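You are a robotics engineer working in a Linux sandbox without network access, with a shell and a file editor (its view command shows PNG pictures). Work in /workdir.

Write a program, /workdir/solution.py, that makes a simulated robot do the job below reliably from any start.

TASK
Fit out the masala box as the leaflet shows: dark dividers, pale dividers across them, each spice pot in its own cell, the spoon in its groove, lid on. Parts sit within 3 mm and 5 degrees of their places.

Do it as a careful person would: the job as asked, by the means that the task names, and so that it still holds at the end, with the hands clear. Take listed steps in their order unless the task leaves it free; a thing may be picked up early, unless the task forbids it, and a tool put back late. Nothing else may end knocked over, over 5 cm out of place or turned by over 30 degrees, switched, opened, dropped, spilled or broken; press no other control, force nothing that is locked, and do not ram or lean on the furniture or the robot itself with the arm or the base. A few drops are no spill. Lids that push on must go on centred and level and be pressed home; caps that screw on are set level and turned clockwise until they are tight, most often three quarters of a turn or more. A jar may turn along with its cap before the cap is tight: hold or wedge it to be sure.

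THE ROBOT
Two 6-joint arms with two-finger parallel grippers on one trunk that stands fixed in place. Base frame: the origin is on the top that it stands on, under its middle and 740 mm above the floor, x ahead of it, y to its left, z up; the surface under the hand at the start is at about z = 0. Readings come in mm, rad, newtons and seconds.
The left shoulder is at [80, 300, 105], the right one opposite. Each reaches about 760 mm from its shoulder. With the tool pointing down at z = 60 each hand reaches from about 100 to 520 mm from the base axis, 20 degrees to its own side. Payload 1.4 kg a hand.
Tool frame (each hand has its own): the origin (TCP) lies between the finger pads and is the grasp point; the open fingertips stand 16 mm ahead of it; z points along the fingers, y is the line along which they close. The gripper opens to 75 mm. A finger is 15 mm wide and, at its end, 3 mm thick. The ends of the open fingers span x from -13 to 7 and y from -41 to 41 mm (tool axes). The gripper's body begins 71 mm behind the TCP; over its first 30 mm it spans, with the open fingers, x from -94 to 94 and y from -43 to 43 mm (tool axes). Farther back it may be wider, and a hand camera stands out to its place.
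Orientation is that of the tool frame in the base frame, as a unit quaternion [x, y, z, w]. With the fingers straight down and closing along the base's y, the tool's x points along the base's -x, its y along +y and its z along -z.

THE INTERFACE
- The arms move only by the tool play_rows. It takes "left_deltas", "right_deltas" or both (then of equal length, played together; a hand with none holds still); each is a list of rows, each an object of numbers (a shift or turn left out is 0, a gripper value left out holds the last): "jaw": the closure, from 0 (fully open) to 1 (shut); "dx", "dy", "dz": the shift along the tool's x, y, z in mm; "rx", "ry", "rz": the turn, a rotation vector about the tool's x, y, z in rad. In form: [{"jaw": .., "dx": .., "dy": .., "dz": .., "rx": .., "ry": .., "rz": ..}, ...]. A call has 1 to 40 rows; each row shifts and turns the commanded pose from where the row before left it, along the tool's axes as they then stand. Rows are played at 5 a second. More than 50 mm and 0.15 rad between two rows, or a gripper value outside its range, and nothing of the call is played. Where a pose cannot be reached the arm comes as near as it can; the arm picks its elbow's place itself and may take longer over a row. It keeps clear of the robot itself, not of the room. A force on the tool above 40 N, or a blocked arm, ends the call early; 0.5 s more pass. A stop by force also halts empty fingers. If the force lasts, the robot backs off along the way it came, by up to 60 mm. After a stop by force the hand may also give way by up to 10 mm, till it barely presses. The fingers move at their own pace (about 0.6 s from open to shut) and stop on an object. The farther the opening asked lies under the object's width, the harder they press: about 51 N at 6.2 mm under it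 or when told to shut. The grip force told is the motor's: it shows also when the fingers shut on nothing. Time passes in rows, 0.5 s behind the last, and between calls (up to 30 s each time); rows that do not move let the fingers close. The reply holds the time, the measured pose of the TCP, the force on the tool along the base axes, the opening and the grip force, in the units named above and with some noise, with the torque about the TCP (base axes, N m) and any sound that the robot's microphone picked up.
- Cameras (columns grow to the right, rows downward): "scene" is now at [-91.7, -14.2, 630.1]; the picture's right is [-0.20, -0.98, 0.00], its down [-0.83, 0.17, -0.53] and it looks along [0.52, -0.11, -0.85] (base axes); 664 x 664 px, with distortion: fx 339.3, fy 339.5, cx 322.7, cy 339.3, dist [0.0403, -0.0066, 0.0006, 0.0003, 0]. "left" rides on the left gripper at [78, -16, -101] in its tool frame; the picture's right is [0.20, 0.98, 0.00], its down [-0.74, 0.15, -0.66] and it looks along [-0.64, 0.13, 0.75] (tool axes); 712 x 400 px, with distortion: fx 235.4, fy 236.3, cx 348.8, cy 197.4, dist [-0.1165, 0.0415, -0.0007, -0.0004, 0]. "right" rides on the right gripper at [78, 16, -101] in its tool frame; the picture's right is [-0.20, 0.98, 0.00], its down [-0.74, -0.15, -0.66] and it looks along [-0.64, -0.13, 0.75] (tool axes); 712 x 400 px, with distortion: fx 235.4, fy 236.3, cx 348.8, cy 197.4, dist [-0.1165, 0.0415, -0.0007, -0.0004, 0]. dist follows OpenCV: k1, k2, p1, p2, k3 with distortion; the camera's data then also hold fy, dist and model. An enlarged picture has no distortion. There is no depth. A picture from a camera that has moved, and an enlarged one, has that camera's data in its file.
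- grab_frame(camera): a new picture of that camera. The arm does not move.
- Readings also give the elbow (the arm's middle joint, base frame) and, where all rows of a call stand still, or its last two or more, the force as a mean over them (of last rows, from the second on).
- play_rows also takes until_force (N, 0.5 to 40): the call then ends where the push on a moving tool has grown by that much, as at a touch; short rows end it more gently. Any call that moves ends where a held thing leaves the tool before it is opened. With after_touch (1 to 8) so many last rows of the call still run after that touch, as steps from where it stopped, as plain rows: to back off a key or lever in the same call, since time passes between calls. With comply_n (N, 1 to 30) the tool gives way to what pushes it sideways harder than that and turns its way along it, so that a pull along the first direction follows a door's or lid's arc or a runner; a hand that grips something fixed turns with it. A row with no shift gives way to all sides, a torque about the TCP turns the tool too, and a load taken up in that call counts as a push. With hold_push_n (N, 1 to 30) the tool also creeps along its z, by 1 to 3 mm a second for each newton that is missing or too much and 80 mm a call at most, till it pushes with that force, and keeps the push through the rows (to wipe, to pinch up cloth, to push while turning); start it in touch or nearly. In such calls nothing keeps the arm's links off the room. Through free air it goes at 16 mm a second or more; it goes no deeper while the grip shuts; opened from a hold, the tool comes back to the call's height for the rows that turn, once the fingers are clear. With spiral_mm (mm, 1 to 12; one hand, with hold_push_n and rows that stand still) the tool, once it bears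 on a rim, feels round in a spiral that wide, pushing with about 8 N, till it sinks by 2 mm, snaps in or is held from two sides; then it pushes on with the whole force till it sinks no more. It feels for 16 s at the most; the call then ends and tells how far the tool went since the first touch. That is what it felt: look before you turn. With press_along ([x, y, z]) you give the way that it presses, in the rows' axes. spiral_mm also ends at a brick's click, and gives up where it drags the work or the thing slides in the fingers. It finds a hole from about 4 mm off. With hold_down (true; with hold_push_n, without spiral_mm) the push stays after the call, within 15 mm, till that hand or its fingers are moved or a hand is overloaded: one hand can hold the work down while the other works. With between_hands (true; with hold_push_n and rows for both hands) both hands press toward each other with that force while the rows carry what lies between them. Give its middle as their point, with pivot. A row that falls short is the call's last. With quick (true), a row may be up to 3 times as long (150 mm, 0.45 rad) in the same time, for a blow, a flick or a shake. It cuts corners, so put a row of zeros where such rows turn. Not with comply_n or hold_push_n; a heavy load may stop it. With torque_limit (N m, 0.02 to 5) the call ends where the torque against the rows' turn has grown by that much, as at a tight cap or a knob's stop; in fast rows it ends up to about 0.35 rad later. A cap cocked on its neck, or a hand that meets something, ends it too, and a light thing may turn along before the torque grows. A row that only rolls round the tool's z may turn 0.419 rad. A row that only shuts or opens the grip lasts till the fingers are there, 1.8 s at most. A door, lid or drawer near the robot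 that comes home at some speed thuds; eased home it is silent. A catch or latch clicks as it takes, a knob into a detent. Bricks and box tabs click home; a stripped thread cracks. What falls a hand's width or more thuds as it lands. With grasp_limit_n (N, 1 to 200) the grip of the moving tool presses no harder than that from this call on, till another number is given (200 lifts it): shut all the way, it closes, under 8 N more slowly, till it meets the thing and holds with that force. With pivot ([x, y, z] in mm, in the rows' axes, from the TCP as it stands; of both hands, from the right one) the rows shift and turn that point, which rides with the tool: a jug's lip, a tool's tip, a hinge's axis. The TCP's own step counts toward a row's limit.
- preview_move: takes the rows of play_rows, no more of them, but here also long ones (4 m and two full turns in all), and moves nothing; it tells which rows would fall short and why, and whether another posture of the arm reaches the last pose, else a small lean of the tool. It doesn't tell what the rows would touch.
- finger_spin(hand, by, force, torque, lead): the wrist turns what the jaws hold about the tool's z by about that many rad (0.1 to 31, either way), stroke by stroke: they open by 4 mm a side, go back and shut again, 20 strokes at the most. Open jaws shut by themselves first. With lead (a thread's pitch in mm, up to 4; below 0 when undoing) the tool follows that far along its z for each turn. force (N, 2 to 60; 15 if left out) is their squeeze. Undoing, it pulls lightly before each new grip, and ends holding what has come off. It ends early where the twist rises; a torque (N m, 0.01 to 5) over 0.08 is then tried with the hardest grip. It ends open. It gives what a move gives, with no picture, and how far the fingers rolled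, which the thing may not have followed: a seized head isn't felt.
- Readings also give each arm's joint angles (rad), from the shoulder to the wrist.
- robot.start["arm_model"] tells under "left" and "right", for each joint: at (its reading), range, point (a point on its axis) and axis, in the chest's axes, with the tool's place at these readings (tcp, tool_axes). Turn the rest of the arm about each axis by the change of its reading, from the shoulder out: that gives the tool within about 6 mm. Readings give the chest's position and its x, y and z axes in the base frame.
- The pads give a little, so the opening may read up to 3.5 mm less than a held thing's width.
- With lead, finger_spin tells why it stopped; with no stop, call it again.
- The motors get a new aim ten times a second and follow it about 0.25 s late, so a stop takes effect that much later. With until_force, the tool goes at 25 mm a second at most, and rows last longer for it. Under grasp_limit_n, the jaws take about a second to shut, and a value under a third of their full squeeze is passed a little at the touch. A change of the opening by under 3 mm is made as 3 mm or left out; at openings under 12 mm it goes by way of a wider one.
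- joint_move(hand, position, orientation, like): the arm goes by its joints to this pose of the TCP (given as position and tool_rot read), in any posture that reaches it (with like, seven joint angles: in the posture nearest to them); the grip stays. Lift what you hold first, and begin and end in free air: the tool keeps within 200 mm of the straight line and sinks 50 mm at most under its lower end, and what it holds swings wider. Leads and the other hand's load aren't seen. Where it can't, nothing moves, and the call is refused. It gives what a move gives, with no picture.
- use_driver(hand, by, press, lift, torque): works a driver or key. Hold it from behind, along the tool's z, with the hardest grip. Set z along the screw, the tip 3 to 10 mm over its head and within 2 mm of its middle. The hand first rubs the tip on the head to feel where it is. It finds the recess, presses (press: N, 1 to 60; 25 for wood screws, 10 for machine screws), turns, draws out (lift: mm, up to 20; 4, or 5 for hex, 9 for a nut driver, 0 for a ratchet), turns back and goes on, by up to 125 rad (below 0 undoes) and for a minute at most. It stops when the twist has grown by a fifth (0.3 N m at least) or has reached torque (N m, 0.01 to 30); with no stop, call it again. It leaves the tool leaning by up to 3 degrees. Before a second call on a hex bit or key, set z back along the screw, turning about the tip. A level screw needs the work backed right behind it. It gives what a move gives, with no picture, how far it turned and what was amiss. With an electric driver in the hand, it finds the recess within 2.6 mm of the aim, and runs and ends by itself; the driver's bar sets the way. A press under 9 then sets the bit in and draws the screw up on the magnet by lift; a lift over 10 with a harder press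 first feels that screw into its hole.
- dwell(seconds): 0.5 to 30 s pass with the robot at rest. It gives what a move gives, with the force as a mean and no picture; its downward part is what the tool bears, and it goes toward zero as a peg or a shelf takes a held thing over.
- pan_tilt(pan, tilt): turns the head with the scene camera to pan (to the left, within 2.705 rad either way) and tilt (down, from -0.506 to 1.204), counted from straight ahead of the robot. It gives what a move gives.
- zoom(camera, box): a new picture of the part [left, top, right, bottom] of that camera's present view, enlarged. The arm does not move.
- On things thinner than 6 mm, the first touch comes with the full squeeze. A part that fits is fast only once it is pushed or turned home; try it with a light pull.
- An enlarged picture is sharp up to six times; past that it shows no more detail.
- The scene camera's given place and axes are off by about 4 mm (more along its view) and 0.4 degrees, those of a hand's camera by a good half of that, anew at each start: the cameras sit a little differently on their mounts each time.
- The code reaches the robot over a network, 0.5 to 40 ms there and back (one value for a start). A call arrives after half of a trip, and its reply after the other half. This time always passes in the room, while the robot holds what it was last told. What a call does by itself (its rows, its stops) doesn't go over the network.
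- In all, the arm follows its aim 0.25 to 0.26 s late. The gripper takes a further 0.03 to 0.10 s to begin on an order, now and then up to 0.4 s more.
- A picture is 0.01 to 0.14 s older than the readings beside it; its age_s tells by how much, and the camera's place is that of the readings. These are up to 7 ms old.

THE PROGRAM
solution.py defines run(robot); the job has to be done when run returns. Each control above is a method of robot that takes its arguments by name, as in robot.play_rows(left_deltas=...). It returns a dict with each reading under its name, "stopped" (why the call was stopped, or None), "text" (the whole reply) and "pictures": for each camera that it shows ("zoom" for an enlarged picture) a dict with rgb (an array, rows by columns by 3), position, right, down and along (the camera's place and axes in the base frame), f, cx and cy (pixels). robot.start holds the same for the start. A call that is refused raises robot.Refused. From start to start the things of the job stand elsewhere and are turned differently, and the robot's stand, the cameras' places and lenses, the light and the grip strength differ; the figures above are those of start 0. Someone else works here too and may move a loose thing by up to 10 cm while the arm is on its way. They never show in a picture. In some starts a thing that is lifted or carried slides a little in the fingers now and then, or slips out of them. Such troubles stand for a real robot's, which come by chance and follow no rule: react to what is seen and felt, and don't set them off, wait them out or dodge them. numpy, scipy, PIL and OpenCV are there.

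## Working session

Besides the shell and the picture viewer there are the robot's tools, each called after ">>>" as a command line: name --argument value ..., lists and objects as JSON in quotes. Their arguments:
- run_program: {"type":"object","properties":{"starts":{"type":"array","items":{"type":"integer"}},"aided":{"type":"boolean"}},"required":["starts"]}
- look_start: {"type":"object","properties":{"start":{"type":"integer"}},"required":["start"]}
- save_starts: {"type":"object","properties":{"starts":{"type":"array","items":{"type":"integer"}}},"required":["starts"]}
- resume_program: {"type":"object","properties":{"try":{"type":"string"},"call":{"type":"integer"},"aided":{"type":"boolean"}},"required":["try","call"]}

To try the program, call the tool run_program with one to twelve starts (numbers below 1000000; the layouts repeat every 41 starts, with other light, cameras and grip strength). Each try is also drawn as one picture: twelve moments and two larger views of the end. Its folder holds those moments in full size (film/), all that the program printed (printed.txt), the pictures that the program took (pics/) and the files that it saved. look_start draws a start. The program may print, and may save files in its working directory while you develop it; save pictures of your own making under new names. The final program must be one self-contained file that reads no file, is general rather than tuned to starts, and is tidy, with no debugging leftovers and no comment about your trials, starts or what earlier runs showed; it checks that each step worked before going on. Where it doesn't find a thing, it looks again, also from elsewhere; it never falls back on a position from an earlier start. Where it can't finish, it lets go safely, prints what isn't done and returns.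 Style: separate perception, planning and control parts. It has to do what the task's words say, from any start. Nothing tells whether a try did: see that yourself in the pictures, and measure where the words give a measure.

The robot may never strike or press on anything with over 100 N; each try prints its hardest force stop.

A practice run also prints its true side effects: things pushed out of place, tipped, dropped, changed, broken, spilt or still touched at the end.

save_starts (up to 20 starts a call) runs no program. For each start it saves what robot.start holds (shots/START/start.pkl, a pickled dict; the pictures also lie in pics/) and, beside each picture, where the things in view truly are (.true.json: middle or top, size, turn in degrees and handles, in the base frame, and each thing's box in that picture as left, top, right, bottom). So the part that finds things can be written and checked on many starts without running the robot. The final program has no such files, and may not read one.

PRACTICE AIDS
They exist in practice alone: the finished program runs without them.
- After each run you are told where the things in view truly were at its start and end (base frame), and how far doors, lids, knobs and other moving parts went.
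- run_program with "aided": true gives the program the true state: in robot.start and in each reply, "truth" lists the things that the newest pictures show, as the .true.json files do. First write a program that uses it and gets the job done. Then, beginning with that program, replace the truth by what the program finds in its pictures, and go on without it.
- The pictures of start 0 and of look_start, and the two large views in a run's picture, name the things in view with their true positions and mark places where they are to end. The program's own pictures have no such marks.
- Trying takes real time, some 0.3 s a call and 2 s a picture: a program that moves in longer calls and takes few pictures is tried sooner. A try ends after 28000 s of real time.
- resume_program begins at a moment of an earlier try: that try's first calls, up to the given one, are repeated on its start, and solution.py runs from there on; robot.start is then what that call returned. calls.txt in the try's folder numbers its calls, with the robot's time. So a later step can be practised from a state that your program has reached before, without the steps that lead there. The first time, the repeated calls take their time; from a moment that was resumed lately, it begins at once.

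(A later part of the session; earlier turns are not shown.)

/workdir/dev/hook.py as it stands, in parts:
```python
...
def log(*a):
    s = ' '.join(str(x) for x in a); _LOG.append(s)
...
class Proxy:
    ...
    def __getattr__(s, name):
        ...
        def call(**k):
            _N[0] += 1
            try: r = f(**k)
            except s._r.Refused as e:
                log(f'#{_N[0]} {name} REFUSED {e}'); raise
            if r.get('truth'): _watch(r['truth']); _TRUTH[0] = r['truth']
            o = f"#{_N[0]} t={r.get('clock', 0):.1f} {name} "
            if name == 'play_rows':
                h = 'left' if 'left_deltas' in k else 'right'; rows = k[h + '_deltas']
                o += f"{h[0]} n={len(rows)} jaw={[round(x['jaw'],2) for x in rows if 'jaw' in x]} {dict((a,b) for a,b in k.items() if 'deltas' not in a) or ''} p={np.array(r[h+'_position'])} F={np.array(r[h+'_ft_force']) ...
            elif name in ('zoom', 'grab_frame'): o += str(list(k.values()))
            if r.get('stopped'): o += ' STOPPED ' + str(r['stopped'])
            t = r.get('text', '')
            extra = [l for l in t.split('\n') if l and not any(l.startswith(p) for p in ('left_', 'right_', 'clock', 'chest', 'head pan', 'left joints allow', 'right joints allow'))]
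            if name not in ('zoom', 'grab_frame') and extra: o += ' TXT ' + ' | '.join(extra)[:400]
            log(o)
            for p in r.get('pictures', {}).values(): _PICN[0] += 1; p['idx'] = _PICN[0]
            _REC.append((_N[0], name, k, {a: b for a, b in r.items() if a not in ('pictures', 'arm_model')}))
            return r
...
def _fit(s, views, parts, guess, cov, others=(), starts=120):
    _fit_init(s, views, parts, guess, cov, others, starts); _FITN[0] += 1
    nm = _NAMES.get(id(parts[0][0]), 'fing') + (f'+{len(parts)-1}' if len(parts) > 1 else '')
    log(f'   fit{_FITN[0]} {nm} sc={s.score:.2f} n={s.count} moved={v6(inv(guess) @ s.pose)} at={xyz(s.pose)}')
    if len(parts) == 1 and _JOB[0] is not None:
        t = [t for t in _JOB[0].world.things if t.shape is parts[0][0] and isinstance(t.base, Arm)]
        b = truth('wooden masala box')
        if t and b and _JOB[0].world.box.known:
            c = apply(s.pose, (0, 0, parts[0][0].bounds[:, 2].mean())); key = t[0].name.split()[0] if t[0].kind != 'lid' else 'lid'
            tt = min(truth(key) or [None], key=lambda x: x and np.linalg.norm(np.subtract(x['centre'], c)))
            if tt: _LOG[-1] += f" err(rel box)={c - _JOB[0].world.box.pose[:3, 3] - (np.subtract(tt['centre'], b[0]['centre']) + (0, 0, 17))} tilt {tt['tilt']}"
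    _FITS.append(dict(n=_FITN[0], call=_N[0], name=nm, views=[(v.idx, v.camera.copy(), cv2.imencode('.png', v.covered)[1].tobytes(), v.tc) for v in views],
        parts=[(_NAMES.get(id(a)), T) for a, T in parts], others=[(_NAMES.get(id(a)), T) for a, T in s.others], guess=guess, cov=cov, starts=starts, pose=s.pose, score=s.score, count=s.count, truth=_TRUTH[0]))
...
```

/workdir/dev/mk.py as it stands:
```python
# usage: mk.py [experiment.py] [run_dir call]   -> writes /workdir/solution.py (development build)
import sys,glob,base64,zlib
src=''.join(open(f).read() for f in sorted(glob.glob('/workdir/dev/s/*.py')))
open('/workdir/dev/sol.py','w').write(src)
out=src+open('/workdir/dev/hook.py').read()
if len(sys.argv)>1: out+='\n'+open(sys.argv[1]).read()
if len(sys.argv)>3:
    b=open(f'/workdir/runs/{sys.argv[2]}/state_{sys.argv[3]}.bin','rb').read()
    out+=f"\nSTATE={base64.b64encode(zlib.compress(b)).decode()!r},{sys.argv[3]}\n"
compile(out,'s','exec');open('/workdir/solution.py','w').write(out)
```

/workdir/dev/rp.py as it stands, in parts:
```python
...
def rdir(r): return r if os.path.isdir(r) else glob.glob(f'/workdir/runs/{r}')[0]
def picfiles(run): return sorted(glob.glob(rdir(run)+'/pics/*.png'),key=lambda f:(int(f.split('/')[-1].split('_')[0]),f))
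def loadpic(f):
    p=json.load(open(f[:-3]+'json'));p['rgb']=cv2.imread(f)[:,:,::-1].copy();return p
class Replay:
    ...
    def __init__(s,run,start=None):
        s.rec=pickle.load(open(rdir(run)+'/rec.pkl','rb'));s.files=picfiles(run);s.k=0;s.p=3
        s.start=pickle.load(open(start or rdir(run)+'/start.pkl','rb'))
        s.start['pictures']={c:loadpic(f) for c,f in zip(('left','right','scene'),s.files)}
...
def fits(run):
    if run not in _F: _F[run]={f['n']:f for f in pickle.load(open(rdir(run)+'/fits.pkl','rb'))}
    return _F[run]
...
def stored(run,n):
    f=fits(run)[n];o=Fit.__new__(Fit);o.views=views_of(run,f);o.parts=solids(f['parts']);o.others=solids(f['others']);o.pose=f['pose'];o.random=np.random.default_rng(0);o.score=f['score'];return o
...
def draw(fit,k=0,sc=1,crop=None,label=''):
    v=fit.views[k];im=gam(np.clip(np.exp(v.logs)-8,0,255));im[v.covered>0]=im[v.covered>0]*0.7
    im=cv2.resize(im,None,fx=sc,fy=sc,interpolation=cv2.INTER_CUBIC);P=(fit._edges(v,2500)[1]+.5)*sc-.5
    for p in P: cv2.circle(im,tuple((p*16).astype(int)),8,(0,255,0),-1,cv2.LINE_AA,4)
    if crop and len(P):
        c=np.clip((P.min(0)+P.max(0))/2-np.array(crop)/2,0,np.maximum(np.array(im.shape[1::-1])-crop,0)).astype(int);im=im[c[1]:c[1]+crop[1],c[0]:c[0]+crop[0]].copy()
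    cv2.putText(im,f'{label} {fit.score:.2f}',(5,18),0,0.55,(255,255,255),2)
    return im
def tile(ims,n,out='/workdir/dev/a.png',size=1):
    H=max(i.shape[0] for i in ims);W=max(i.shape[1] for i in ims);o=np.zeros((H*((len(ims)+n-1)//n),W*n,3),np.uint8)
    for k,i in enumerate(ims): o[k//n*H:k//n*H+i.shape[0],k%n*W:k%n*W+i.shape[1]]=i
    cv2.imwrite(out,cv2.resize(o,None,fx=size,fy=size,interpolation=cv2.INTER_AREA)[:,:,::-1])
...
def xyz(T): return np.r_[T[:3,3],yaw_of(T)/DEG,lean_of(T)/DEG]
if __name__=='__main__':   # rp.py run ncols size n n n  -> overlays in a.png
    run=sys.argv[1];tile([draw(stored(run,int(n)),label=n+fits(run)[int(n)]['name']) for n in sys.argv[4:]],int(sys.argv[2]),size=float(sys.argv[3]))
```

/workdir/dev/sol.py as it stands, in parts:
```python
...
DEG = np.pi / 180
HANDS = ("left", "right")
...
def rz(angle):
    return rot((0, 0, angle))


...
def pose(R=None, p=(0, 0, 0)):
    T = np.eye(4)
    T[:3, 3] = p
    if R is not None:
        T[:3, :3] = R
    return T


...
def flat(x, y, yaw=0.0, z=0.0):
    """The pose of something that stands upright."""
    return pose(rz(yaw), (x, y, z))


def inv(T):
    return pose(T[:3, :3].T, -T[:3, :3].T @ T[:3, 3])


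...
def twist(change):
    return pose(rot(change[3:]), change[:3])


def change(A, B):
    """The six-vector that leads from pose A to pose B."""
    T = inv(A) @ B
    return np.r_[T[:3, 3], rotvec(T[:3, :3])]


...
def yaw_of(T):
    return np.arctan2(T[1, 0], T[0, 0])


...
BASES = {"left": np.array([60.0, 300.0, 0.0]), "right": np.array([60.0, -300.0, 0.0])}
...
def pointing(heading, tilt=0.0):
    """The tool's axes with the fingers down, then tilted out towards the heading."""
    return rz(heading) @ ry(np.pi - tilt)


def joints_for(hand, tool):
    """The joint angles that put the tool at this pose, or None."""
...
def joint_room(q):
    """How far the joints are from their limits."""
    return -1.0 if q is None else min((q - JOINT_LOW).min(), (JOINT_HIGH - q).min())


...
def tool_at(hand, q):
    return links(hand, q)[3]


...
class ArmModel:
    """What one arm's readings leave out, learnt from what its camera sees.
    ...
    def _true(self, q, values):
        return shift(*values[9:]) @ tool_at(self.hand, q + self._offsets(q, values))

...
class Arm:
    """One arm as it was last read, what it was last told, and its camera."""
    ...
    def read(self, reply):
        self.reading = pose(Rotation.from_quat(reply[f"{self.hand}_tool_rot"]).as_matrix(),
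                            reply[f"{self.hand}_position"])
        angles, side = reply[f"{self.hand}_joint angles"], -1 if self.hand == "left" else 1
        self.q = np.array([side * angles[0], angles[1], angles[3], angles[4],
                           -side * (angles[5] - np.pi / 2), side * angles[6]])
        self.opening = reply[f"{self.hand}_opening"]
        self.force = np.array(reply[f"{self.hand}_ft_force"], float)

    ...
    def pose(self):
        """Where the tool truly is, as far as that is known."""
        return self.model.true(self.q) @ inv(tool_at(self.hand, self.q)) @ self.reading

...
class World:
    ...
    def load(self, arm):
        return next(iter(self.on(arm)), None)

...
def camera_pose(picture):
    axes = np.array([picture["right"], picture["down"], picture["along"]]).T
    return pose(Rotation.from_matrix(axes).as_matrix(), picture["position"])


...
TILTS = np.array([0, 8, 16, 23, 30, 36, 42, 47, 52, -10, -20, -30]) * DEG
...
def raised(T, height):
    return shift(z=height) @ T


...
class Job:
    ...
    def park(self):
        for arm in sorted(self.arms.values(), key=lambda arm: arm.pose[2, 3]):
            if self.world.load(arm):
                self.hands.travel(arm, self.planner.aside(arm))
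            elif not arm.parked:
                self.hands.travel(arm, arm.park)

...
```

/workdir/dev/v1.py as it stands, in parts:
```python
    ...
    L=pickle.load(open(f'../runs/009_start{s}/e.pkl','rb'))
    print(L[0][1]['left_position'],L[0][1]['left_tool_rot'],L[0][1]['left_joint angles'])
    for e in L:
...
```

```bash
cd /workdir; for s in 11 14 15 6; do echo == $s; grep -h "out of reach" runs/016_start$s/log.txt | head -3 | cut -c1-620; done; grep -h "left the tool" runs/016_start*/log.txt | cut -c1-420
```

```text
== 11
#185 t=184.6 play_rows r n=3 jaw=[]  p=[ 142.9 -375.7   73.8] F=[ 1.5 -0.7  2.8] op=75.1 g=0.1 TXT right hand out of reach, approached as far as the arm can: row 2 (row 2: the arm would meet the robot's body; short by 4.0 mm and 0.0 rad)
#187 t=185.4 play_rows r n=4 jaw=[]  p=[ 142.8 -375.5   73.8] F=[ 0.9 -1.2  1.2] op=75.1 g=0.1 TXT right hand out of reach, approached as far as the arm can: row 1 (row 1: the arm would meet the robot's body; short by 11.0 mm and 0.0 rad)
#191 t=189.6 play_rows r n=4 jaw=[]  p=[ 142.1 -378.1   76.1] F=[ 1.2 -0.8  2.5] op=75.1 g=0.0 TXT right hand out of reach, approached as far as the arm can: row 3 (row 3: the arm would meet the robot's body; short by 7.0 mm and 0.0 rad)
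== 14
#374 t=444.7 play_rows r n=4 jaw=[]  p=[122.1 189.6  77.2] F=[0.5 2.3 0.7] op=74.6 g=0.1 TXT right hand out of reach, approached as far as the arm can: row 2 (row 2: the arm would meet the robot's body; short by 9.0 mm and 0.0 rad)
#382 t=452.1 play_rows r n=4 jaw=[]  p=[121.8 188.5  78.5] F=[-0.8  1.1  0.4] op=74.6 g=0.1 TXT right hand out of reach, approached as far as the arm can: row 1 (row 1: the arm would meet the robot's body; short by 5.0 mm and 0.0 rad)
#389 t=458.9 play_rows r n=4 jaw=[]  p=[121.6 189.5  79.5] F=[0.4 0.3 1. ] op=74.6 g=0.1 TXT right hand out of reach, approached as far as the arm can: row 2 (row 2: the arm would meet the robot's body; short by 9.0 mm and 0.0 rad)
== 15
#354 t=356.0 play_rows l n=15 jaw=[0.0]  p=[ 21.2  71.  218.8] F=[ 1.3  2.7 -4.1] op=75.0 g=0.0 TXT left hand out of reach, approached as far as the arm can: row 14 (row 14: the arm would meet the robot's body; short by 11.0 mm and 0.035 rad)
#362 t=360.2 play_rows l n=40 jaw=[]  p=[ 23.6  31.  266.9] F=[ 0.  -0.9 -0.5] op=75.0 g=0.0 TXT left hand out of reach, approached as far as the arm can: row 2 (row 2: joint 4 at its end (1 is at the shoulder); short by 24.0 mm and 0.035 rad)
#372 t=370.7 play_rows l n=40 jaw=[]  p=[101.2  69.5 313.1] F=[ 0.  -0.4 -2. ] op=75.0 g=0.0 TXT left hand out of reach, approached as far as the arm can: row 2 (row 2: joint 4 at its end (1 is at the shoulder); short by 21.0 mm and 0.087 rad)
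== 6
#573 t=549.1 play_rows l n=15 jaw=[0.0]  p=[ 24.7  70.2 216.9] F=[ 0.  -1.8  2.4] op=74.7 g=0.0 TXT left hand out of reach, approached as far as the arm can: row 14 (row 14: the arm would meet the robot's body; short by 12.0 mm and 0.035 rad)
#595 t=557.8 play_rows l n=31 jaw=[]  p=[ 26.2  23.3 276.4] F=[-0.2  2.6 -3.1] op=74.7 g=0.1 TXT left hand out of reach, approached as far as the arm can: row 3 (row 3: joint 4 at its end (1 is at the shoulder); short by 39.0 mm and 0.087 rad)
#618 t=569.8 play_rows l n=37 jaw=[]  p=[ 24.9  24.2 276.1] F=[-0.1 -1.8  0.9] op=74.7 g=0.0 TXT left hand out of reach, approached as far as the arm can: row 1 (row 1: joint 4 at its end (1 is at the shoulder); short by 36.0 mm and 0.122 rad)
#280 t=317.1 play_rows l n=5 jaw=[]  p=[301.7 319.9  87.9] F=[-0.7  0.3  0.1] op=0.0 g=44.7 STOPPED stopped in row 5 (left hand): the held thing left the tool; the commanded pose is now the measured one TXT stopped in row 5 (left hand): the held thing left the tool; the commanded pose is now the measured one
#345 t=419.2 play_rows l n=5 jaw=[]  p=[226.2 462.9  89.4] F=[ 0.2  1.3 -0.1] op=0.0 g=44.5 STOPPED stopped in row 5 (left hand): the held thing left the tool; the commanded pose is now the measured one TXT stopped in row 5 (left hand): the held thing left the tool; the commanded pose is now the measured one
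#402 t=499.4 play_rows r n=22 jaw=[]  p=[ 444.6 -384.8  144. ] F=[ 0.2 -1.2  0.6] op=0.0 g=24.3 STOPPED stopped in row 8 (right hand): the held thing left the tool; the commanded pose is now the measured one TXT stopped in row 8 (right hand): the held thing left the tool; the commanded pose is now the measured one
!! TROUBLE stopped in row 8 (right hand): the held thing left the tool; the commanded pose is now the measured one
#345 t=372.3 play_rows l n=5 jaw=[]  p=[403.6 388.3  95.4] F=[-0.1  0.   0.1] op=0.0 g=37.7 STOPPED stopped in row 5 (left hand): the held thing left the tool; the commanded pose is now the measured one TXT stopped in row 5 (left hand): the held thing left the tool; the commanded pose is now the measured one
```

```bash
cd /workdir; awk '/checkpoint call 158/,0' runs/016_start9/log.txt | cut -c1-200 | grep -v END | head -30; echo;  awk '/checkpoint call 285/,0' runs/016_start15/log.txt | cut -c1-200 | grep -v END | head -24
```

```text
== checkpoint call 158 yellow pot
>> bring yellow pot 
>> calibrate left
>> take yellow pot [left tilt 42 cost 8.0]
#159 t=155.3 play_rows l n=26 jaw=[0.0]  p=[ 162.6 -230.8   95.8] F=[ 1.1 -5.8  2. ] op=74.5 g=0.0
#160 t=0.0 zoom ['left', [214, 0, 463, 139]]
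   fit133 POT sc=0.21 n=248 moved=[-6.  -0.3 -0.9  0.1  0.1 -0. ] at=[ 147.5 -248.6   -0.9   -0.     0.1]
   fit134 POT sc=0.21 n=248 moved=[-6.  -0.3 -0.9  0.   0.  -0. ] at=[ 147.5 -248.7   -0.9   -0.     0. ]
!! TROUBLE the yellow pot is not where it was
>> back_off 
#161 t=156.3 play_rows l n=1 jaw=[]  p=[ 162.6 -230.4   96.1] F=[-0.9  3.  -1. ] op=74.5 g=0.0
>> park 
#162 t=163.6 play_rows l n=34 jaw=[]  p=[317.4 299.  506.3] F=[ 0.2 -1.2 -0.4] op=74.5 g=0.0
#163 t=0.0 grab_frame ['scene']
#164 t=0.0 zoom ['scene', [404, 357, 537, 490]]
   fit135 POT sc=0.76 n=273 moved=[ 2.5 -1.4 -3.6  0.   0.1  0. ] at=[ 153.5 -248.4   -3.6    0.     0.1]
>> calibrate left
>> take yellow pot [left tilt 42 cost 8.0]
#165 t=174.0 play_rows l n=35 jaw=[0.0]  p=[ 162.5 -230.3   88.6] F=[  5.9 -12.2   2.3] op=74.5 g=0.1
#166 t=0.0 zoom ['left', [206, 0, 471, 148]]
   fit136 POT sc=0.24 n=247 moved=[-5.3 -0.5 -2.3  0.1  0.1 -0. ] at=[ 148.1 -248.8   -2.3   -0.     0.2]
   fit137 POT sc=0.27 n=228 moved=[ -9.9 -17.5   0.8  -0.1   0.    0. ] at=[ 143.6 -265.9    0.8    0.     0.1]
!! TROUBLE the yellow pot is not where it was
>> back_off 
#167 t=174.9 play_rows l n=1 jaw=[]  p=[ 162.5 -230.9   98.8] F=[ 1.1 -2.6 -1.2] op=74.5 g=0.0
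>> park 
#168 t=182.3 play_rows l n=34 jaw=[]  p=[315.7 300.6 507. ] F=[ 0.  -4.  -4.8] op=74.5 g=0.2
#169 t=0.0 grab_frame ['scene']
#170 t=0.0 zoom ['scene', [404, 357, 537, 490]]
   fit138 POT sc=0.77 n=273 moved=[ 2.5 -1.4 -3.6  0.   0.1  0. ] at=[ 153.5 -248.4   -3.6    0.     0.1]

== checkpoint call 285 white pot
>> bring white pot 
>> calibrate left
>> take white pot [left tilt 16 cost 4.9]
#286 t=295.4 play_rows l n=26 jaw=[0.0]  p=[200.  713.7  98.7] F=[ 0.3 -0.9  0.3] op=75.0 g=0.0
#287 t=0.0 zoom ['left', [211, 18, 483, 170]]
   fit260 POT sc=0.39 n=263 moved=[ 2.3 -9.6 -0.1  0.   0.1 -0. ] at=[212.9 695.4  -0.1   1.2   0.1]
   fit261 POT sc=0.39 n=263 moved=[ 2.3 -9.6 -0.   0.   0.1 -0. ] at=[212.9 695.4  -0.    1.2   0.1]
!! TROUBLE the white pot is not where it was
>> back_off 
#288 t=296.5 play_rows l n=1 jaw=[]  p=[199.4 714.3 100. ] F=[-2.7 -5.4 -4.2] op=75.0 g=0.1
>> park 
#289 t=302.0 play_rows l n=25 jaw=[]  p=[176.8 525.7 506.8] F=[ 0.9 -0.9  2.7] op=75.0 g=0.1
#290 t=303.3 pan_tilt 
#291 t=0.0 grab_frame ['scene']
#292 t=0.0 zoom ['scene', [530, 530, 663, 663]]
   fit262 POT sc=0.06 n=216 moved=[ 8.4  5.2 -0.2  0.   0.   0. ] at=[   3.4 -385.8   -0.2    0.     0. ]
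#293 t=0.0 zoom ['scene', [249, 327, 382, 459]]
   fit263 POT sc=0.16 n=273 moved=[-2.3 -6.4 -0.3  0.  -0.  -0. ] at=[232.7 163.6  -0.3  -0.    0. ]
#294 t=0.0 zoom ['scene', [232, 324, 364, 457]]
   fit264 POT sc=0.16 n=271 moved=[ 2.7 -7.  -0.5 -0.   0.  -0. ] at=[228.7 211.   -0.5  -0.    0. ]
#295 t=0.0 zoom ['scene', [378, 530, 511, 663]]
   fit265 POT sc=0.11 n=212 moved=[-8.   4.8 -0.2  0.  -0.2 -0. ] at=[-100.  -167.2   -0.2   -0.     0.2]
#296 t=0.0 zoom ['scene', [277, 316, 410, 449]]
```

```bash
cd /workdir/dev; cat > q2.py <<'E'
from rp import *
L=[('016_start9',133),('016_start9',135),('016_start15',260)]
for r in ('016_start7','016_start10','016_start13','016_start6'):
    t=open(rdir(r)+'/log.txt').read().split('\n');i=[k for k,l in enumerate(t) if 'the box is not where' in l][0]
    print(r);print('\n'.join(l[:170] for l in t[i-7:i+1]))
    L.append((r,int(t[i-1].split()[0][3:])))
ims=[draw(stored(r,n),label=r[4:]+' '+str(n)) for r,n in L]
ims=[cv2.resize(i,(712,400)) for i in ims]
tile(ims,3,size=0.8)
E
python3 q2.py
```

```text
016_start7
   line [-0.4 -0.6 43.6 -0.  -0.   0.3] beside 1.0
#411 t=500.3 play_rows r n=5 jaw=[]  p=[391.4 -59.9  94.7] F=[ 3.2  1.9 -1.2] op=20.9 g=58.9
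#412 t=0.0 grab_frame ['right']
   fit404 LID sc=0.66 n=713 moved=[ 0.   0.   0.1  0.  -0.  -0. ] at=[388.4 -50.6  38.5 -92.8   0.8] err(rel box)=[0.9 0.  1. ] tilt 1
   fit405 LID sc=0.66 n=713 moved=[ 0.   0.   0.1  0.  -0.  -0. ] at=[388.3 -50.6  38.5 -92.8   0.8] err(rel box)=[0.9 0.1 1. ] tilt 1
   fit406 BOX+14 sc=0.44 n=1500 moved=[-0.2  0.1  0.2  0.   0.   0.1] at=[390.9 -49.2   0.2 -93.    0. ]
   fit407 BOX+14 sc=0.43 n=1500 moved=[-0.3  0.   0.2  0.   0.   0.1] at=[390.8 -49.2   0.2 -93.    0. ]
!! TROUBLE the box is not where it was
016_start10
   line [-0.5 -0.7 42.3 -0.5 -0.   0.1] beside 0.9
#421 t=498.4 play_rows r n=5 jaw=[]  p=[ 395.5 -131.   100.7] F=[ 3.2  1.3 -2.3] op=20.8 g=55.6
#422 t=0.0 grab_frame ['right']
   fit389 LID sc=0.68 n=607 moved=[ 0.  -0.1  0.   0.   0.  -0. ] at=[ 394.8 -142.    42.9  -83.1    0.2] err(rel box)=[0.9 0.7 1.4] tilt 0
   fit390 LID sc=0.68 n=606 moved=[ 0.1 -0.1  0.   0.   0.  -0. ] at=[ 394.8 -142.    42.9  -83.1    0.2] err(rel box)=[0.9 0.7 1.4] tilt 0
   fit391 BOX+14 sc=0.43 n=1500 moved=[-0.3  0.4  0.7  0.  -0.  -0. ] at=[ 395.1 -141.5    0.7  -83.5    0. ]
   fit392 BOX+14 sc=0.43 n=1500 moved=[-0.2  0.4  0.6  0.  -0.   0. ] at=[ 395.1 -141.5    0.6  -83.5    0. ]
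!! TROUBLE the box is not where it was
016_start13
   HELD orange pot moved [-17.2  -3.6  -9.3] tilt 3 z 97.0
>> insert orange pot [left tilt 23 cost 2.7]
#348 t=0.0 grab_frame ['left']
   fit315 POT sc=0.72 n=211 moved=[ 1.5 -0.4 -1.3 -0.6 -1.  -0.1] at=[ 346.4 -101.6   59.6  -16.4    0.6] err(rel box)=[ -6.9   7.7 -16.9] tilt 3
   fit316 POT sc=0.72 n=210 moved=[ 1.7 -0.4 -1.4 -0.6 -1.1 -0.1] at=[ 346.6 -101.7   59.5  -16.4    0.6] err(rel box)=[ -6.8   7.6 -17.1] tilt 3
   fit317 BOX+10 sc=0.24 n=1342 moved=[ 2.7 -3.3 -0.8  0.   0.  -0.3] at=[ 385.1 -168.1   -0.8  -91.5    0. ]
   fit318 BOX+10 sc=0.28 n=1292 moved=[-16.4  -1.3  -0.7   0.    0.   -0.1] at=[ 387.6 -149.    -0.7  -91.4    0.1]
!! TROUBLE the box is not where it was
016_start6
   sink to -3: over 1.7 limit 3.5 off [-0.6  0.9  0.8  0.3  0.1 -0. ] F [ 0.9 -1.1  2. ]
#394 t=459.9 play_rows l n=1 jaw=[0.4]  p=[410.4 159.4  82.5] F=[ 5.  -3.6 -0.2] op=44.8 g=0.0
#395 t=461.5 play_rows l n=5 jaw=[]  p=[412.8 157.3 128.4] F=[ 0.4 -1.  -1.6] op=44.8 g=0.0
>> inspect left 
#396 t=0.0 grab_frame ['left']
   fit392 BOX+15 sc=0.45 n=1500 moved=[-0.8 -0.2  0.3  0.1  0.1 -0.1] at=[409.6 163.3   0.3 -89.1   0.1]
   fit393 BOX+15 sc=0.45 n=1500 moved=[-0.8 -0.2  0.3  0.   0.1 -0.1] at=[409.6 163.3   0.3 -89.1   0.1]
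!! TROUBLE the box is not where it was
```

View /workdir/dev/a.png

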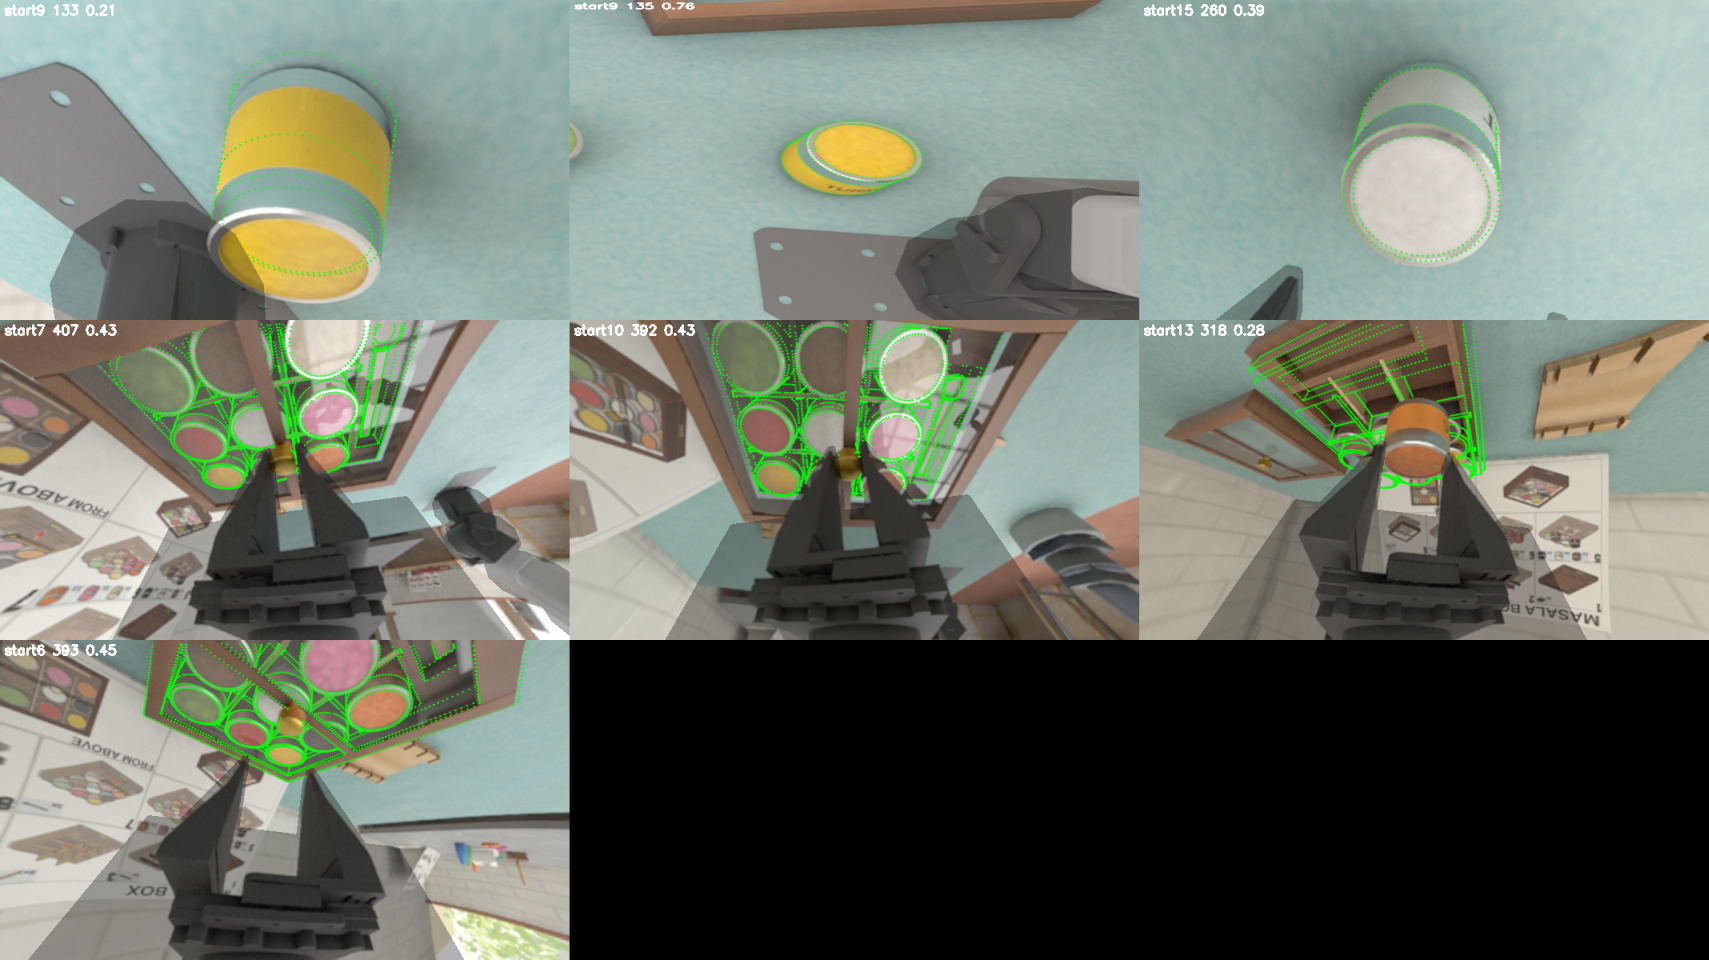

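```bash
cd /workdir/dev; cat > q3.py <<'E'
from rp import *
from scipy.optimize import least_squares
def qof(r,h):
    a=r[h+'_joint angles'];s=-1 if h=='left' else 1
    return np.array([s*a[0],a[1],a[3],a[4],-s*(a[5]-np.pi/2),s*a[6]])
def dataset(run):
    F=fits(run);rec={n:(nm,k,r) for n,nm,k,r in pickle.load(open(rdir(run)+'/rec.pkl','rb'))};D={'left':[],'right':[]}
    st=pickle.load(open(rdir(run)+'/start.pkl','rb'));moves=sorted(n for n in rec if 'left_joint angles' in rec[n][2])
    for n,f in F.items():
        nm,k,r=rec.get(f['call'],(None,{},None))
        h=k.get('camera')
        if h not in D or f['score']<0.55 or not f['truth']: continue
        m=[x for x in moves if x<=f['call']];r=rec[m[-1]][2] if m else st
        q=qof(r,h);X=inv(f['views'][0][1])@f['pose']
        key={'BOX':'masala box','POT':'pot','RAC':'divider rest','LID':'lid'}.get(f['name'][:3])
        if not key or f['name'].startswith('BOX+') and len(f['parts'])>16: 
            if not key: continue
        if key in('pot','lid') and (abs(f['pose'][2,3])>3.5 or r[h+'_opening']<55 and key=='pot' or r[h+'_opening']<40): continue
        T=[t for t in f['truth'] if key in t['name'] and (key!='masala box' or 'lid' not in t['name'])]
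        if not T: continue
        t=min(T,key=lambda t:np.hypot(*(np.array(t['centre'][:2])-f['pose'][:2,3])))
        if np.hypot(*(np.array(t['centre'][:2])-f['pose'][:2,3]))>30 or (key=='pot' and t['centre'][2]!=21): continue
        yaw=t['yaw']*DEG
        if key!='pot': yaw+=np.round((yaw_of(f['pose'])-yaw)/(np.pi/2))*np.pi/2
        reading=pose(Rotation.from_quat(r[h+'_tool_rot']).as_matrix(),r[h+'_position'])
        if D[h] and D[h][-1]['call']==f['call'] and D[h][-1]['key']==key: D[h].pop()
        D[h].append(dict(call=f['call'],key=key,q=q,X=X,T=flat(*t['centre'][:2],yaw),reading=reading,guess=f['guess'],pose=f['pose'],F=np.array(r[h+'_ft_force']),op=r[h+'_opening']))
    return D
def thin(L):
    o=[]
    for d in L:
        if not o or np.abs(d['q']-o[-1]['q']).max()>0.15: o.append(d)
    return o
if __name__=='__main__':
  for run in sys.argv[1:]:
    D=dataset(run);pics=picfiles(run);st=pickle.load(open(rdir(run)+'/start.pkl','rb'))
    for h,L in D.items():
        L=thin(L)
        if len(L)<8: continue
        M=ArmModel(h);R0=pose(Rotation.from_quat(st[h+'_tool_rot']).as_matrix(),st[h+'_position']);mount=inv(R0)@camera_pose(loadpic(pics[0 if h=='left' else 1]))
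        sd=np.sqrt(np.diag(M.cov))
        def res(x,full=False):
            o=[]
            for d in L:
                P=M._true(d['q'],x[:12]*sd)@inv(tool_at(h,d['q']))@d['reading']@mount@twist(x[12:18]*np.r_[2,2,3,.3*DEG,.3*DEG,.3*DEG])@d['X']
                e=change(d['T'],P);e[:3]=P[:3,3]-d['T'][:3,3];e[3:]/=DEG
                if d['key']=='pot': e[3:]=0
                o.append(e)
            o=np.array(o)
            return o if full else np.r_[(o/(1,1,1,.25,.25,.5)).ravel(),x]
        s=least_squares(res,np.zeros(18),loss='soft_l1');e=res(s.x,True)
        on=np.array([d['pose'][:3,3]-d['T'][:3,3] for d in L]);pr=np.array([d['pose'][:3,3]-d['guess'][:3,3] for d in L])
        print(run[4:],h[0],len(L),'res',e.std(0),'max',np.abs(e[:,:3]).max(0),'| online err max',np.abs(on).max(0),'pred max',np.abs(pr).max(0),'par',s.x[:9]*sd[:9]/DEG,s.x[9:12]*sd[9:])
E
python3 q3.py 016_start{1,2,3,6,7,8,9,10,13,14,15}
```

```text
start1 l 36 res [0.8 0.8 1.  0.1 0.1 0.1] max [2.6 2.5 3.1] | online err max [4.7 8.3 3.4] pred max [3.7 5.9 3.4] par [ 0.4 -0.3  0.3 -0.8 -1.2  2.1  0.2  0.  -0. ] [-2.6  0.1 -1.5]
start1 r 17 res [0.8 0.7 0.5 0.1 0.1 0.2] max [1.9 1.6 1. ] | online err max [4.9 5.4 3.9] pred max [6.3 4.1 3.9] par [ 0.3 -1.2  0.8  0.4 -1.6 -2.8  0.6  0.1  0.2] [ 6.   4.8 -0.5]
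start2 l 45 res [0.8 0.7 0.8 0.1 0.1 0.1] max [1.7 1.4 2.2] | online err max [6.3 6.9 2.8] pred max [4.  9.9 2.8] par [ 0.1 -1.   0.9 -1.4 -0.4  0.5  0.3 -0.3  0.1] [-3.4 -0.2 -1.9]
start3 l 16 res [0.7 1.1 1.  0.1 0.1 0.3] max [1.2 2.  2. ] | online err max [2.7 9.7 8.4] pred max [ 3.3 12.4  8.4] par [-0.4 -1.1  0.9  1.3  1.6  3.5  0.7 -0.3 -0. ] [ 6.8 -4.7 -3.8]
start3 r 37 res [0.6 1.  0.8 0.1 0.1 0.2] max [1.2 3.7 2.9] | online err max [6.4 7.6 3.4] pred max [9.6 5.1 3.4] par [-0.3 -1.3  1.1 -0.8  0.7  4.   0.5 -0.1  0.2] [ 0.  -2.1 -1. ]
start6 l 55 res [0.6 0.8 0.6 0.1 0.1 0.2] max [1.9 2.2 1.7] | online err max [3.7 5.  2.6] pred max [3.9 3.4 2.6] par [ 0.1 -1.4  0.7  0.5 -0.2  0.9  0.6 -0.1  0.2] [ 4.2 -0.3 -4.5]
start7 l 40 res [0.8 1.3 0.9 0.1 0.1 0.4] max [2.1 4.1 2.5] | online err max [ 5.2 11.1 12. ] pred max [ 6.4 14.9 12. ] par [ 0.6 -0.1  1.2  2.1 -1.  -0.1  0.4 -1.1 -0. ] [ 8.3 -0.2 -2.1]
start7 r 13 res [0.7 0.7 0.5 0.1 0.1 0.2] max [1.4 1.5 1. ] | online err max [5.4 6.6 3.4] pred max [ 4.8 10.1  3.4] par [ 0.1 -0.1  0.  -1.5 -0.5  1.2  0.1 -0.2 -0.1] [-6.6 -0.3  0.3]
start8 l 34 res [0.7 1.1 0.8 0.1 0.1 0.2] max [1.7 2.9 2.2] | online err max [11.3  8.4 13.7] pred max [12.4 10.9 13.7] par [ 0.4 -1.1  0.8  2.8 -1.5  4.   0.9 -0.6 -0. ] [11.8  0.4 -4.9]
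start8 r 21 res [0.7 1.1 0.7 0.1 0.2 0.2] max [1.5 2.8 2.7] | online err max [3.5 6.4 4.9] pred max [4.  3.6 4.9] par [-0.1 -0.4  0.8  0.9  0.4 -1.2  0.3  0.   0. ] [ 7.1  0.4 -0.7]
start9 l 15 res [0.4 0.4 0.4 0.1 0.1 0.2] max [1.3 1.  1. ] | online err max [6.2 7.9 2.6] pred max [9.7 9.6 2.6] par [ 0.1 -0.5  0.5 -1.8  0.9  1.   0.2  0.2  0.1] [-6.2 -2.8  0.5]
start10 l 12 res [0.7 0.9 1.3 0.1 0.1 0.1] max [1.6 1.9 3.4] | online err max [ 6.1  9.7 10. ] pred max [ 3.4  4.  10. ] par [-0.4  0.6  0.6  0.9  1.9  2.5 -0.  -0.1 -0.1] [ 4.9 -2.6 -1.1]
start10 r 38 res [0.6 0.9 0.8 0.1 0.1 0.1] max [1.3 1.6 3.4] | online err max [10.5  9.6  3.4] pred max [9.  3.8 3.4] par [-0.3 -1.  -0.1  3.7  0.8 -1.5  0.9  0.2  0.2] [14.7  1.  -4.8]
start13 r 32 res [0.6 0.8 0.6 0.1 0.  0.4] max [2.2 1.8 2.2] | online err max [3.8 5.  2.8] pred max [ 4.  11.1  2.8] par [ 0.2 -1.1  0.9 -0.6 -0.5 -0.3  0.4  0.2 -0.1] [ 1.9  1.1 -1.4]
start14 l 23 res [0.5 0.7 0.7 0.1 0.1 0.2] max [1.1 1.9 2.2] | online err max [3.2 3.7 3. ] pred max [3.1 1.9 3. ] par [ 0.5 -1.1  0.4 -0.3 -1.  -1.   0.6  0.1  0. ] [-0.2  0.  -1.6]
start14 r 19 res [0.5 0.8 0.9 0.1 0.1 0.2] max [0.9 1.6 2.4] | online err max [7.9 5.1 5.9] pred max [8.1 5.1 5.9] par [-0.4 -0.8  0.5  1.6  1.6  3.5  0.5  0.2  0.2] [ 9.3 -3.8  1.4]
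start15 l 31 res [0.5 0.7 0.8 0.1 0.1 0.2] max [1.2 1.6 3.2] | online err max [4.  8.5 3.6] pred max [3.4 2.9 3.6] par [-0.4 -1.4  0.9  1.1  1.   0.5  0.5 -0.   0.4] [ 7.9 -0.9 -2.4]
```

```bash
cd /workdir; for s in 1 2 3 6 7 8 9 10 11 13 14 15; do grep -B2 "SLID" runs/016_start$s/log.txt | grep -v "^--" | sed "s/^ */$s /; s/moved=\[[^]]*\]//; s/at=\[[^]]*\]//" | paste - - - | tr -s ' \t' ' ' | cut -c1-230; done; echo; for s in 1 3 8; do grep -B7 -A14 "left the tool; the commanded pose is now the measured one TXT\|STOPPED.*left the tool" runs/016_start$s/log.txt | grep "play_rows\|POT\|LID\|TRUTH" | cut -c1-130 | head -12; echo; done
```

```text
2 fit188 POT sc=0.70 n=195 err(rel box)=[ 2.1 -1.1 -2.4] tilt 1 2 fit189 POT sc=0.81 n=189 err(rel box)=[0.7 0.2 0.7] tilt 1 2 SLID [-0.8 1.3 3. -1.4 -0.3 -0. ]
2 fit341 SPOON sc=0.68 n=246 2 fit342 SPOON sc=0.76 n=243 2 SLID [ 2.4 0.5 -4.4 2.1 -2.3 -0.1]
3 fit90 PALE sc=0.72 n=151 err(rel box)=[-1.9 -2.5 1.9] tilt 1 3 fit91 PALE sc=0.87 n=155 err(rel box)=[-1.3 -2.2 -0.1] tilt 1 3 SLID [ 0.5 0.3 -2.1 -0.3 0.5 0.1]
3 fit203 POT sc=0.71 n=200 err(rel box)=[ 4.7 -0.3 -1.8] tilt 1 3 fit204 POT sc=0.80 n=199 err(rel box)=[ 3.7 -0.8 -0.6] tilt 1 3 SLID [ 0.6 -0.8 1.2 0.6 0.1 -0. ]
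8 fit499 LID sc=0.26 n=681 err(rel box)=[-0.9 4.7 8.8] tilt 0 8 fit500 LID sc=0.66 n=710 err(rel box)=[-0.9 3.5 0.2] tilt 0 8 SLID [ 1.3 0.4 -8.6 0.2 -0.2 0.3]
11 fit71 DARK sc=0.83 n=144 err(rel box)=[-0.1 0.8 1.1] tilt 1 11 fit72 DARK sc=0.91 n=147 err(rel box)=[ 0.3 0.7 -0.6] tilt 1 11 SLID [-0.3 -0.3 -1.8 0.2 1. -0.2]
13 fit77 DARK sc=0.80 n=130 err(rel box)=[ 0.2 0.8 -0.3] tilt 1 13 fit78 DARK sc=0.89 n=133 err(rel box)=[ 0.5 1.6 -1.4] tilt 1 13 SLID [ 0.7 -0.2 -1.1 0.3 0.1 0. ]
13 fit273 POT sc=0.70 n=206 err(rel box)=[ 3.6 0.2 -2.8] tilt 1 13 fit274 POT sc=0.78 n=199 err(rel box)=[ 2.3 -0.6 -0.3] tilt 1 13 SLID [-0.8 -0.8 2.4 1.2 -0.7 0. ]
14 fit243 POT sc=0.63 n=208 err(rel box)=[ 1.6 -0.3 1.1] tilt 0 14 fit244 POT sc=0.68 n=213 err(rel box)=[ 3.7 -1.9 -1.6] tilt 0 14 SLID [ 2.1 0. -2.6 -0.3 1.8 -0.1]
15 fit90 DARK sc=0.63 n=129 err(rel box)=[1.1 1.1 2.2] tilt 1 15 fit91 DARK sc=0.72 n=133 err(rel box)=[ 2.5 1.5 -0.2] tilt 1 15 SLID [ 1.5 0.3 -2.5 -0.2 -0.1 -0.1]

   fit242 POT sc=0.70 n=264 moved=[-0.6  0.6 -0.4  0.4  0.2  0. ] at=[306.4 322.1  -0.4   0.    0.4]
#276 t=311.9 play_rows l n=3 jaw=[]  p=[303.3 319.7  70.3] F=[-0.3  0.   1.3] op=74.9 g=0.1
   fit243 POT sc=0.75 n=264 moved=[ 0.1 -0.3  0.1  0.3  0.1 -0. ] at=[306.6 321.7   0.1   0.    0.3]
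#278 t=313.3 play_rows l n=4 jaw=[]  p=[304.7 320.3  45.5] F=[-0.1 -0.4  2. ] op=74.9 g=0.1
#279 t=314.9 play_rows l n=1 jaw=[1.0]  p=[303.9 320.6  43.7] F=[-0.1 -0.6 -0.2] op=48.6 g=57.9
#280 t=317.1 play_rows l n=5 jaw=[]  p=[301.7 319.9  87.9] F=[-0.7  0.3  0.1] op=0.0 g=44.7 STOPPED stopped in row 5 (left hand): 
#281 t=318.0 play_rows l n=1 jaw=[0.71]  p=[301.7 320.   87.9] F=[-0.2 -0.1 -0.1] op=22.1 g=0.0
#282 t=318.7 play_rows l n=1 jaw=[]  p=[300.3 319.6  95.7] F=[-1.2  0.6 -4.6] op=22.1 g=0.0
#284 t=326.2 play_rows l n=31 jaw=[]  p=[316.7 298.1 504.8] F=[ 0.7  1.9 -4.1] op=22.1 g=0.0
   fit244 POT sc=0.68 n=274 moved=[ 1.9  1.3 -2.4 -0.1  0.  -0. ] at=[314.9 333.3  -2.4  -0.    0.1]
#287 t=336.0 play_rows l n=32 jaw=[0.0]  p=[312.2 333.1  93.1] F=[ 1.7 -0.1  2.8] op=74.9 g=0.0
   fit295 POT sc=0.71 n=260 moved=[-3.3 -0.3  0.3  0.2  0.3  0. ] at=[225.9 467.2   0.3   0.    0.4]

#398 t=494.0 play_rows r n=2 jaw=[]  p=[ 412.6 -489.5   57.8] F=[-0.3  0.7  1.2] op=50.0 g=0.0
#399 t=495.0 play_rows r n=1 jaw=[1.0]  p=[ 411.8 -489.4   57.3] F=[0.  0.5 0.2] op=21.0 g=50.6
   fit369 LID sc=0.58 n=711 moved=[-0.7 -1.3 -0.5  0.3  0.3  0.1] at=[ 410.  -486.1   -0.5   75.6    0.4]
   fit370 LID sc=0.58 n=710 moved=[-0.7 -1.4 -0.5  0.3  0.3  0.1] at=[ 410.1 -486.1   -0.5   75.6    0.4]
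#401 t=496.8 play_rows r n=5 jaw=[]  p=[ 408.3 -487.2   94.5] F=[-2.6  0.9 -4. ] op=21.0 g=50.4
#402 t=499.4 play_rows r n=22 jaw=[]  p=[ 444.6 -384.8  144. ] F=[ 0.2 -1.2  0.6] op=0.0 g=24.3 STOPPED stopped in row 8 (right ha
#404 t=504.7 play_rows r n=20 jaw=[]  p=[ 316.1 -298.3  506.1] F=[ 0.4  2.7 -2.5] op=0.0 g=23.5
   fit371 LID sc=0.69 n=1099 moved=[ 2.5  7.4  1.   0.1 -0.1  0.9] at=[ 432.3 -423.1    1.    78.9    0.1]
#407 t=511.8 play_rows r n=26 jaw=[0.33]  p=[ 432.1 -425.9  103.2] F=[ 4.3 -0.4  3. ] op=50.5 g=0.0
   fit372 LID sc=0.68 n=758 moved=[-2.5  4.3 -0.5  0.3  0.3 -0. ] at=[ 427.6 -424.6   -0.5   78.9    0.4]

   fit313 POT sc=0.65 n=266 moved=[-3.4  2.3 -0.2  0.4  0.2  0. ] at=[404.2 391.6  -0.2   0.    0.5]
#340 t=366.2 play_rows l n=3 jaw=[]  p=[404.9 387.2  76.3] F=[1.4 0.2 0.8] op=75.1 g=0.0
   fit314 POT sc=0.65 n=266 moved=[ 0.2 -1.  -0.   0.5  0.2 -0. ] at=[404.7 390.5  -0.   -0.    0.5]
#342 t=367.6 play_rows l n=4 jaw=[]  p=[405.7 387.3  53.6] F=[-2.  -0.2  0.4] op=75.1 g=0.1
#343 t=368.6 play_rows l n=2 jaw=[]  p=[405.3 388.4  50.1] F=[-0.4  0.3  0.3] op=75.1 g=0.0
#344 t=370.0 play_rows l n=1 jaw=[1.0]  p=[405.4 388.6  49.5] F=[-1.5  0.   0.7] op=48.2 g=52.8
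#345 t=372.3 play_rows l n=5 jaw=[]  p=[403.6 388.3  95.4] F=[-0.1  0.   0.1] op=0.0 g=37.7 STOPPED stopped in row 5 (left hand): 
#346 t=373.2 play_rows l n=1 jaw=[0.71]  p=[403.6 388.2  95.5] F=[-0.5 -0.1  0.5] op=22.0 g=0.1
#347 t=373.9 play_rows l n=1 jaw=[]  p=[403.4 387.4 102.4] F=[-3.7 -1.  -5.6] op=22.0 g=0.1
#349 t=380.2 play_rows l n=25 jaw=[]  p=[316.9 296.7 505.2] F=[ 0.3 -1.9 -1.1] op=22.0 g=0.2
   fit315 POT sc=0.74 n=275 moved=[ 0.3  1.1 -2.   0.   0.   0. ] at=[397.3 384.1  -2.    0.    0. ]
#352 t=389.8 play_rows l n=30 jaw=[0.0]  p=[397.6 382.5 100.2] F=[ 3.6 -0.8  2.9] op=75.1 g=0.0
```

```bash
cd /workdir/dev; grep -A12 "checkpoint call 261" ../runs/016_start10/log.txt | cut -c1-150; cat > x/prev.py <<'E'
def experiment(robot):
    rng = np.random.default_rng(int(robot.start['left_position'][2] * 100)); out = []
    arms = {h: Arm(h, robot.start) for h in HANDS}
    J = Job(robot); J.park(); arms = J.arms
    n = 0
    while n < 450:
        h = HANDS[n % 2]; arm = arms[h]; kind = rng.integers(3)
        c = BASES[h] if kind == 0 else BASES[HANDS[1 - n % 2]] if kind == 1 else np.array([-60., 0, 0])
        r, a = rng.uniform(70, 210), rng.uniform(-110, 110) * DEG
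        p = c + rz(a)[:, 0] * r + (0, 0, 35)
        R = pointing(rng.uniform(0, 360) * DEG, rng.choice(TILTS))
        T = pose(R, p); zs = np.r_[np.arange(200, 0, -8), 0]
        qs = [joints_for(h, raised(T, z)) for z in zs]
        ok = [joint_room(q) > 0.02 for q in qs]
        if not all(ok[-8:]): continue
        first = max([i + 1 for i, o in enumerate(ok) if not o] + [0]); zs = zs[first:]; qs = qs[first:]
        mid = qs[0].copy(); mid[1:3] = arm.park[1:3]
        aims = [arm.aim] + [tool_at(h, arm.park + (mid - arm.park) * t) for t in (.25, .5, .75, 1)] + [tool_at(h, mid + (qs[0] - mid) * t) for t in (.33, .66)] + [raised(T, z) for z in zs]
        rows = [dict(zip(("dx", "dy", "dz", "rx", "ry", "rz"), change(A, B).tolist())) for A, B in zip(aims, aims[1:])]
        try: rep = robot._r.preview_move(**{h + '_deltas': rows})
        except robot.Refused as e: log('refused', e); n += 1; continue
        if n < 12: log({k: v for k, v in rep.items()})
        out.append((h, aims[1:], rep['text'])); n += 1
    pickle.dump(out, open('prev.pkl', 'wb'))
E
python3 mk.py x/prev.py
```

```text
== checkpoint call 261 white pot
>> bring white pot 
>> calibrate left
>> take white pot [left tilt 30 cost 8.0]
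#262 t=287.6 play_rows r n=26 jaw=[]  p=[ 315.6 -297.4  506.5] F=[1.5 0.  1.5] op=58.4 g=0.0
   TRUTH white salt pot [373.0, 217.0, 21.0] -> [322.0, 204.0, 21.0] yaw 176.0->178.0 tilt 0
#263 t=294.2 play_rows l n=30 jaw=[0.0]  p=[369.  217.7  96.1] F=[ 4.2 -0.3  3.6] op=75.2 g=0.3
#264 t=0.0 zoom ['left', [209, 0, 492, 158]]
   fit232 POT sc=0.10 n=266 moved=[ 0.3 -0.9  0.1 -0.  -0.  -0. ] at=[376.1 211.9   0.1  -0.    0. ]
   fit233 POT sc=0.10 n=266 moved=[ 0.3 -0.9  0.1 -0.  -0.  -0. ] at=[376.1 211.9   0.1   0.    0. ]
!! TROUBLE the white pot is not where it was
>> back_off 
   TRUTH white salt pot [322.0, 204.0, 21.0] -> [312.0, 201.0, 21.0] yaw 178.0->178.0 tilt 0
```

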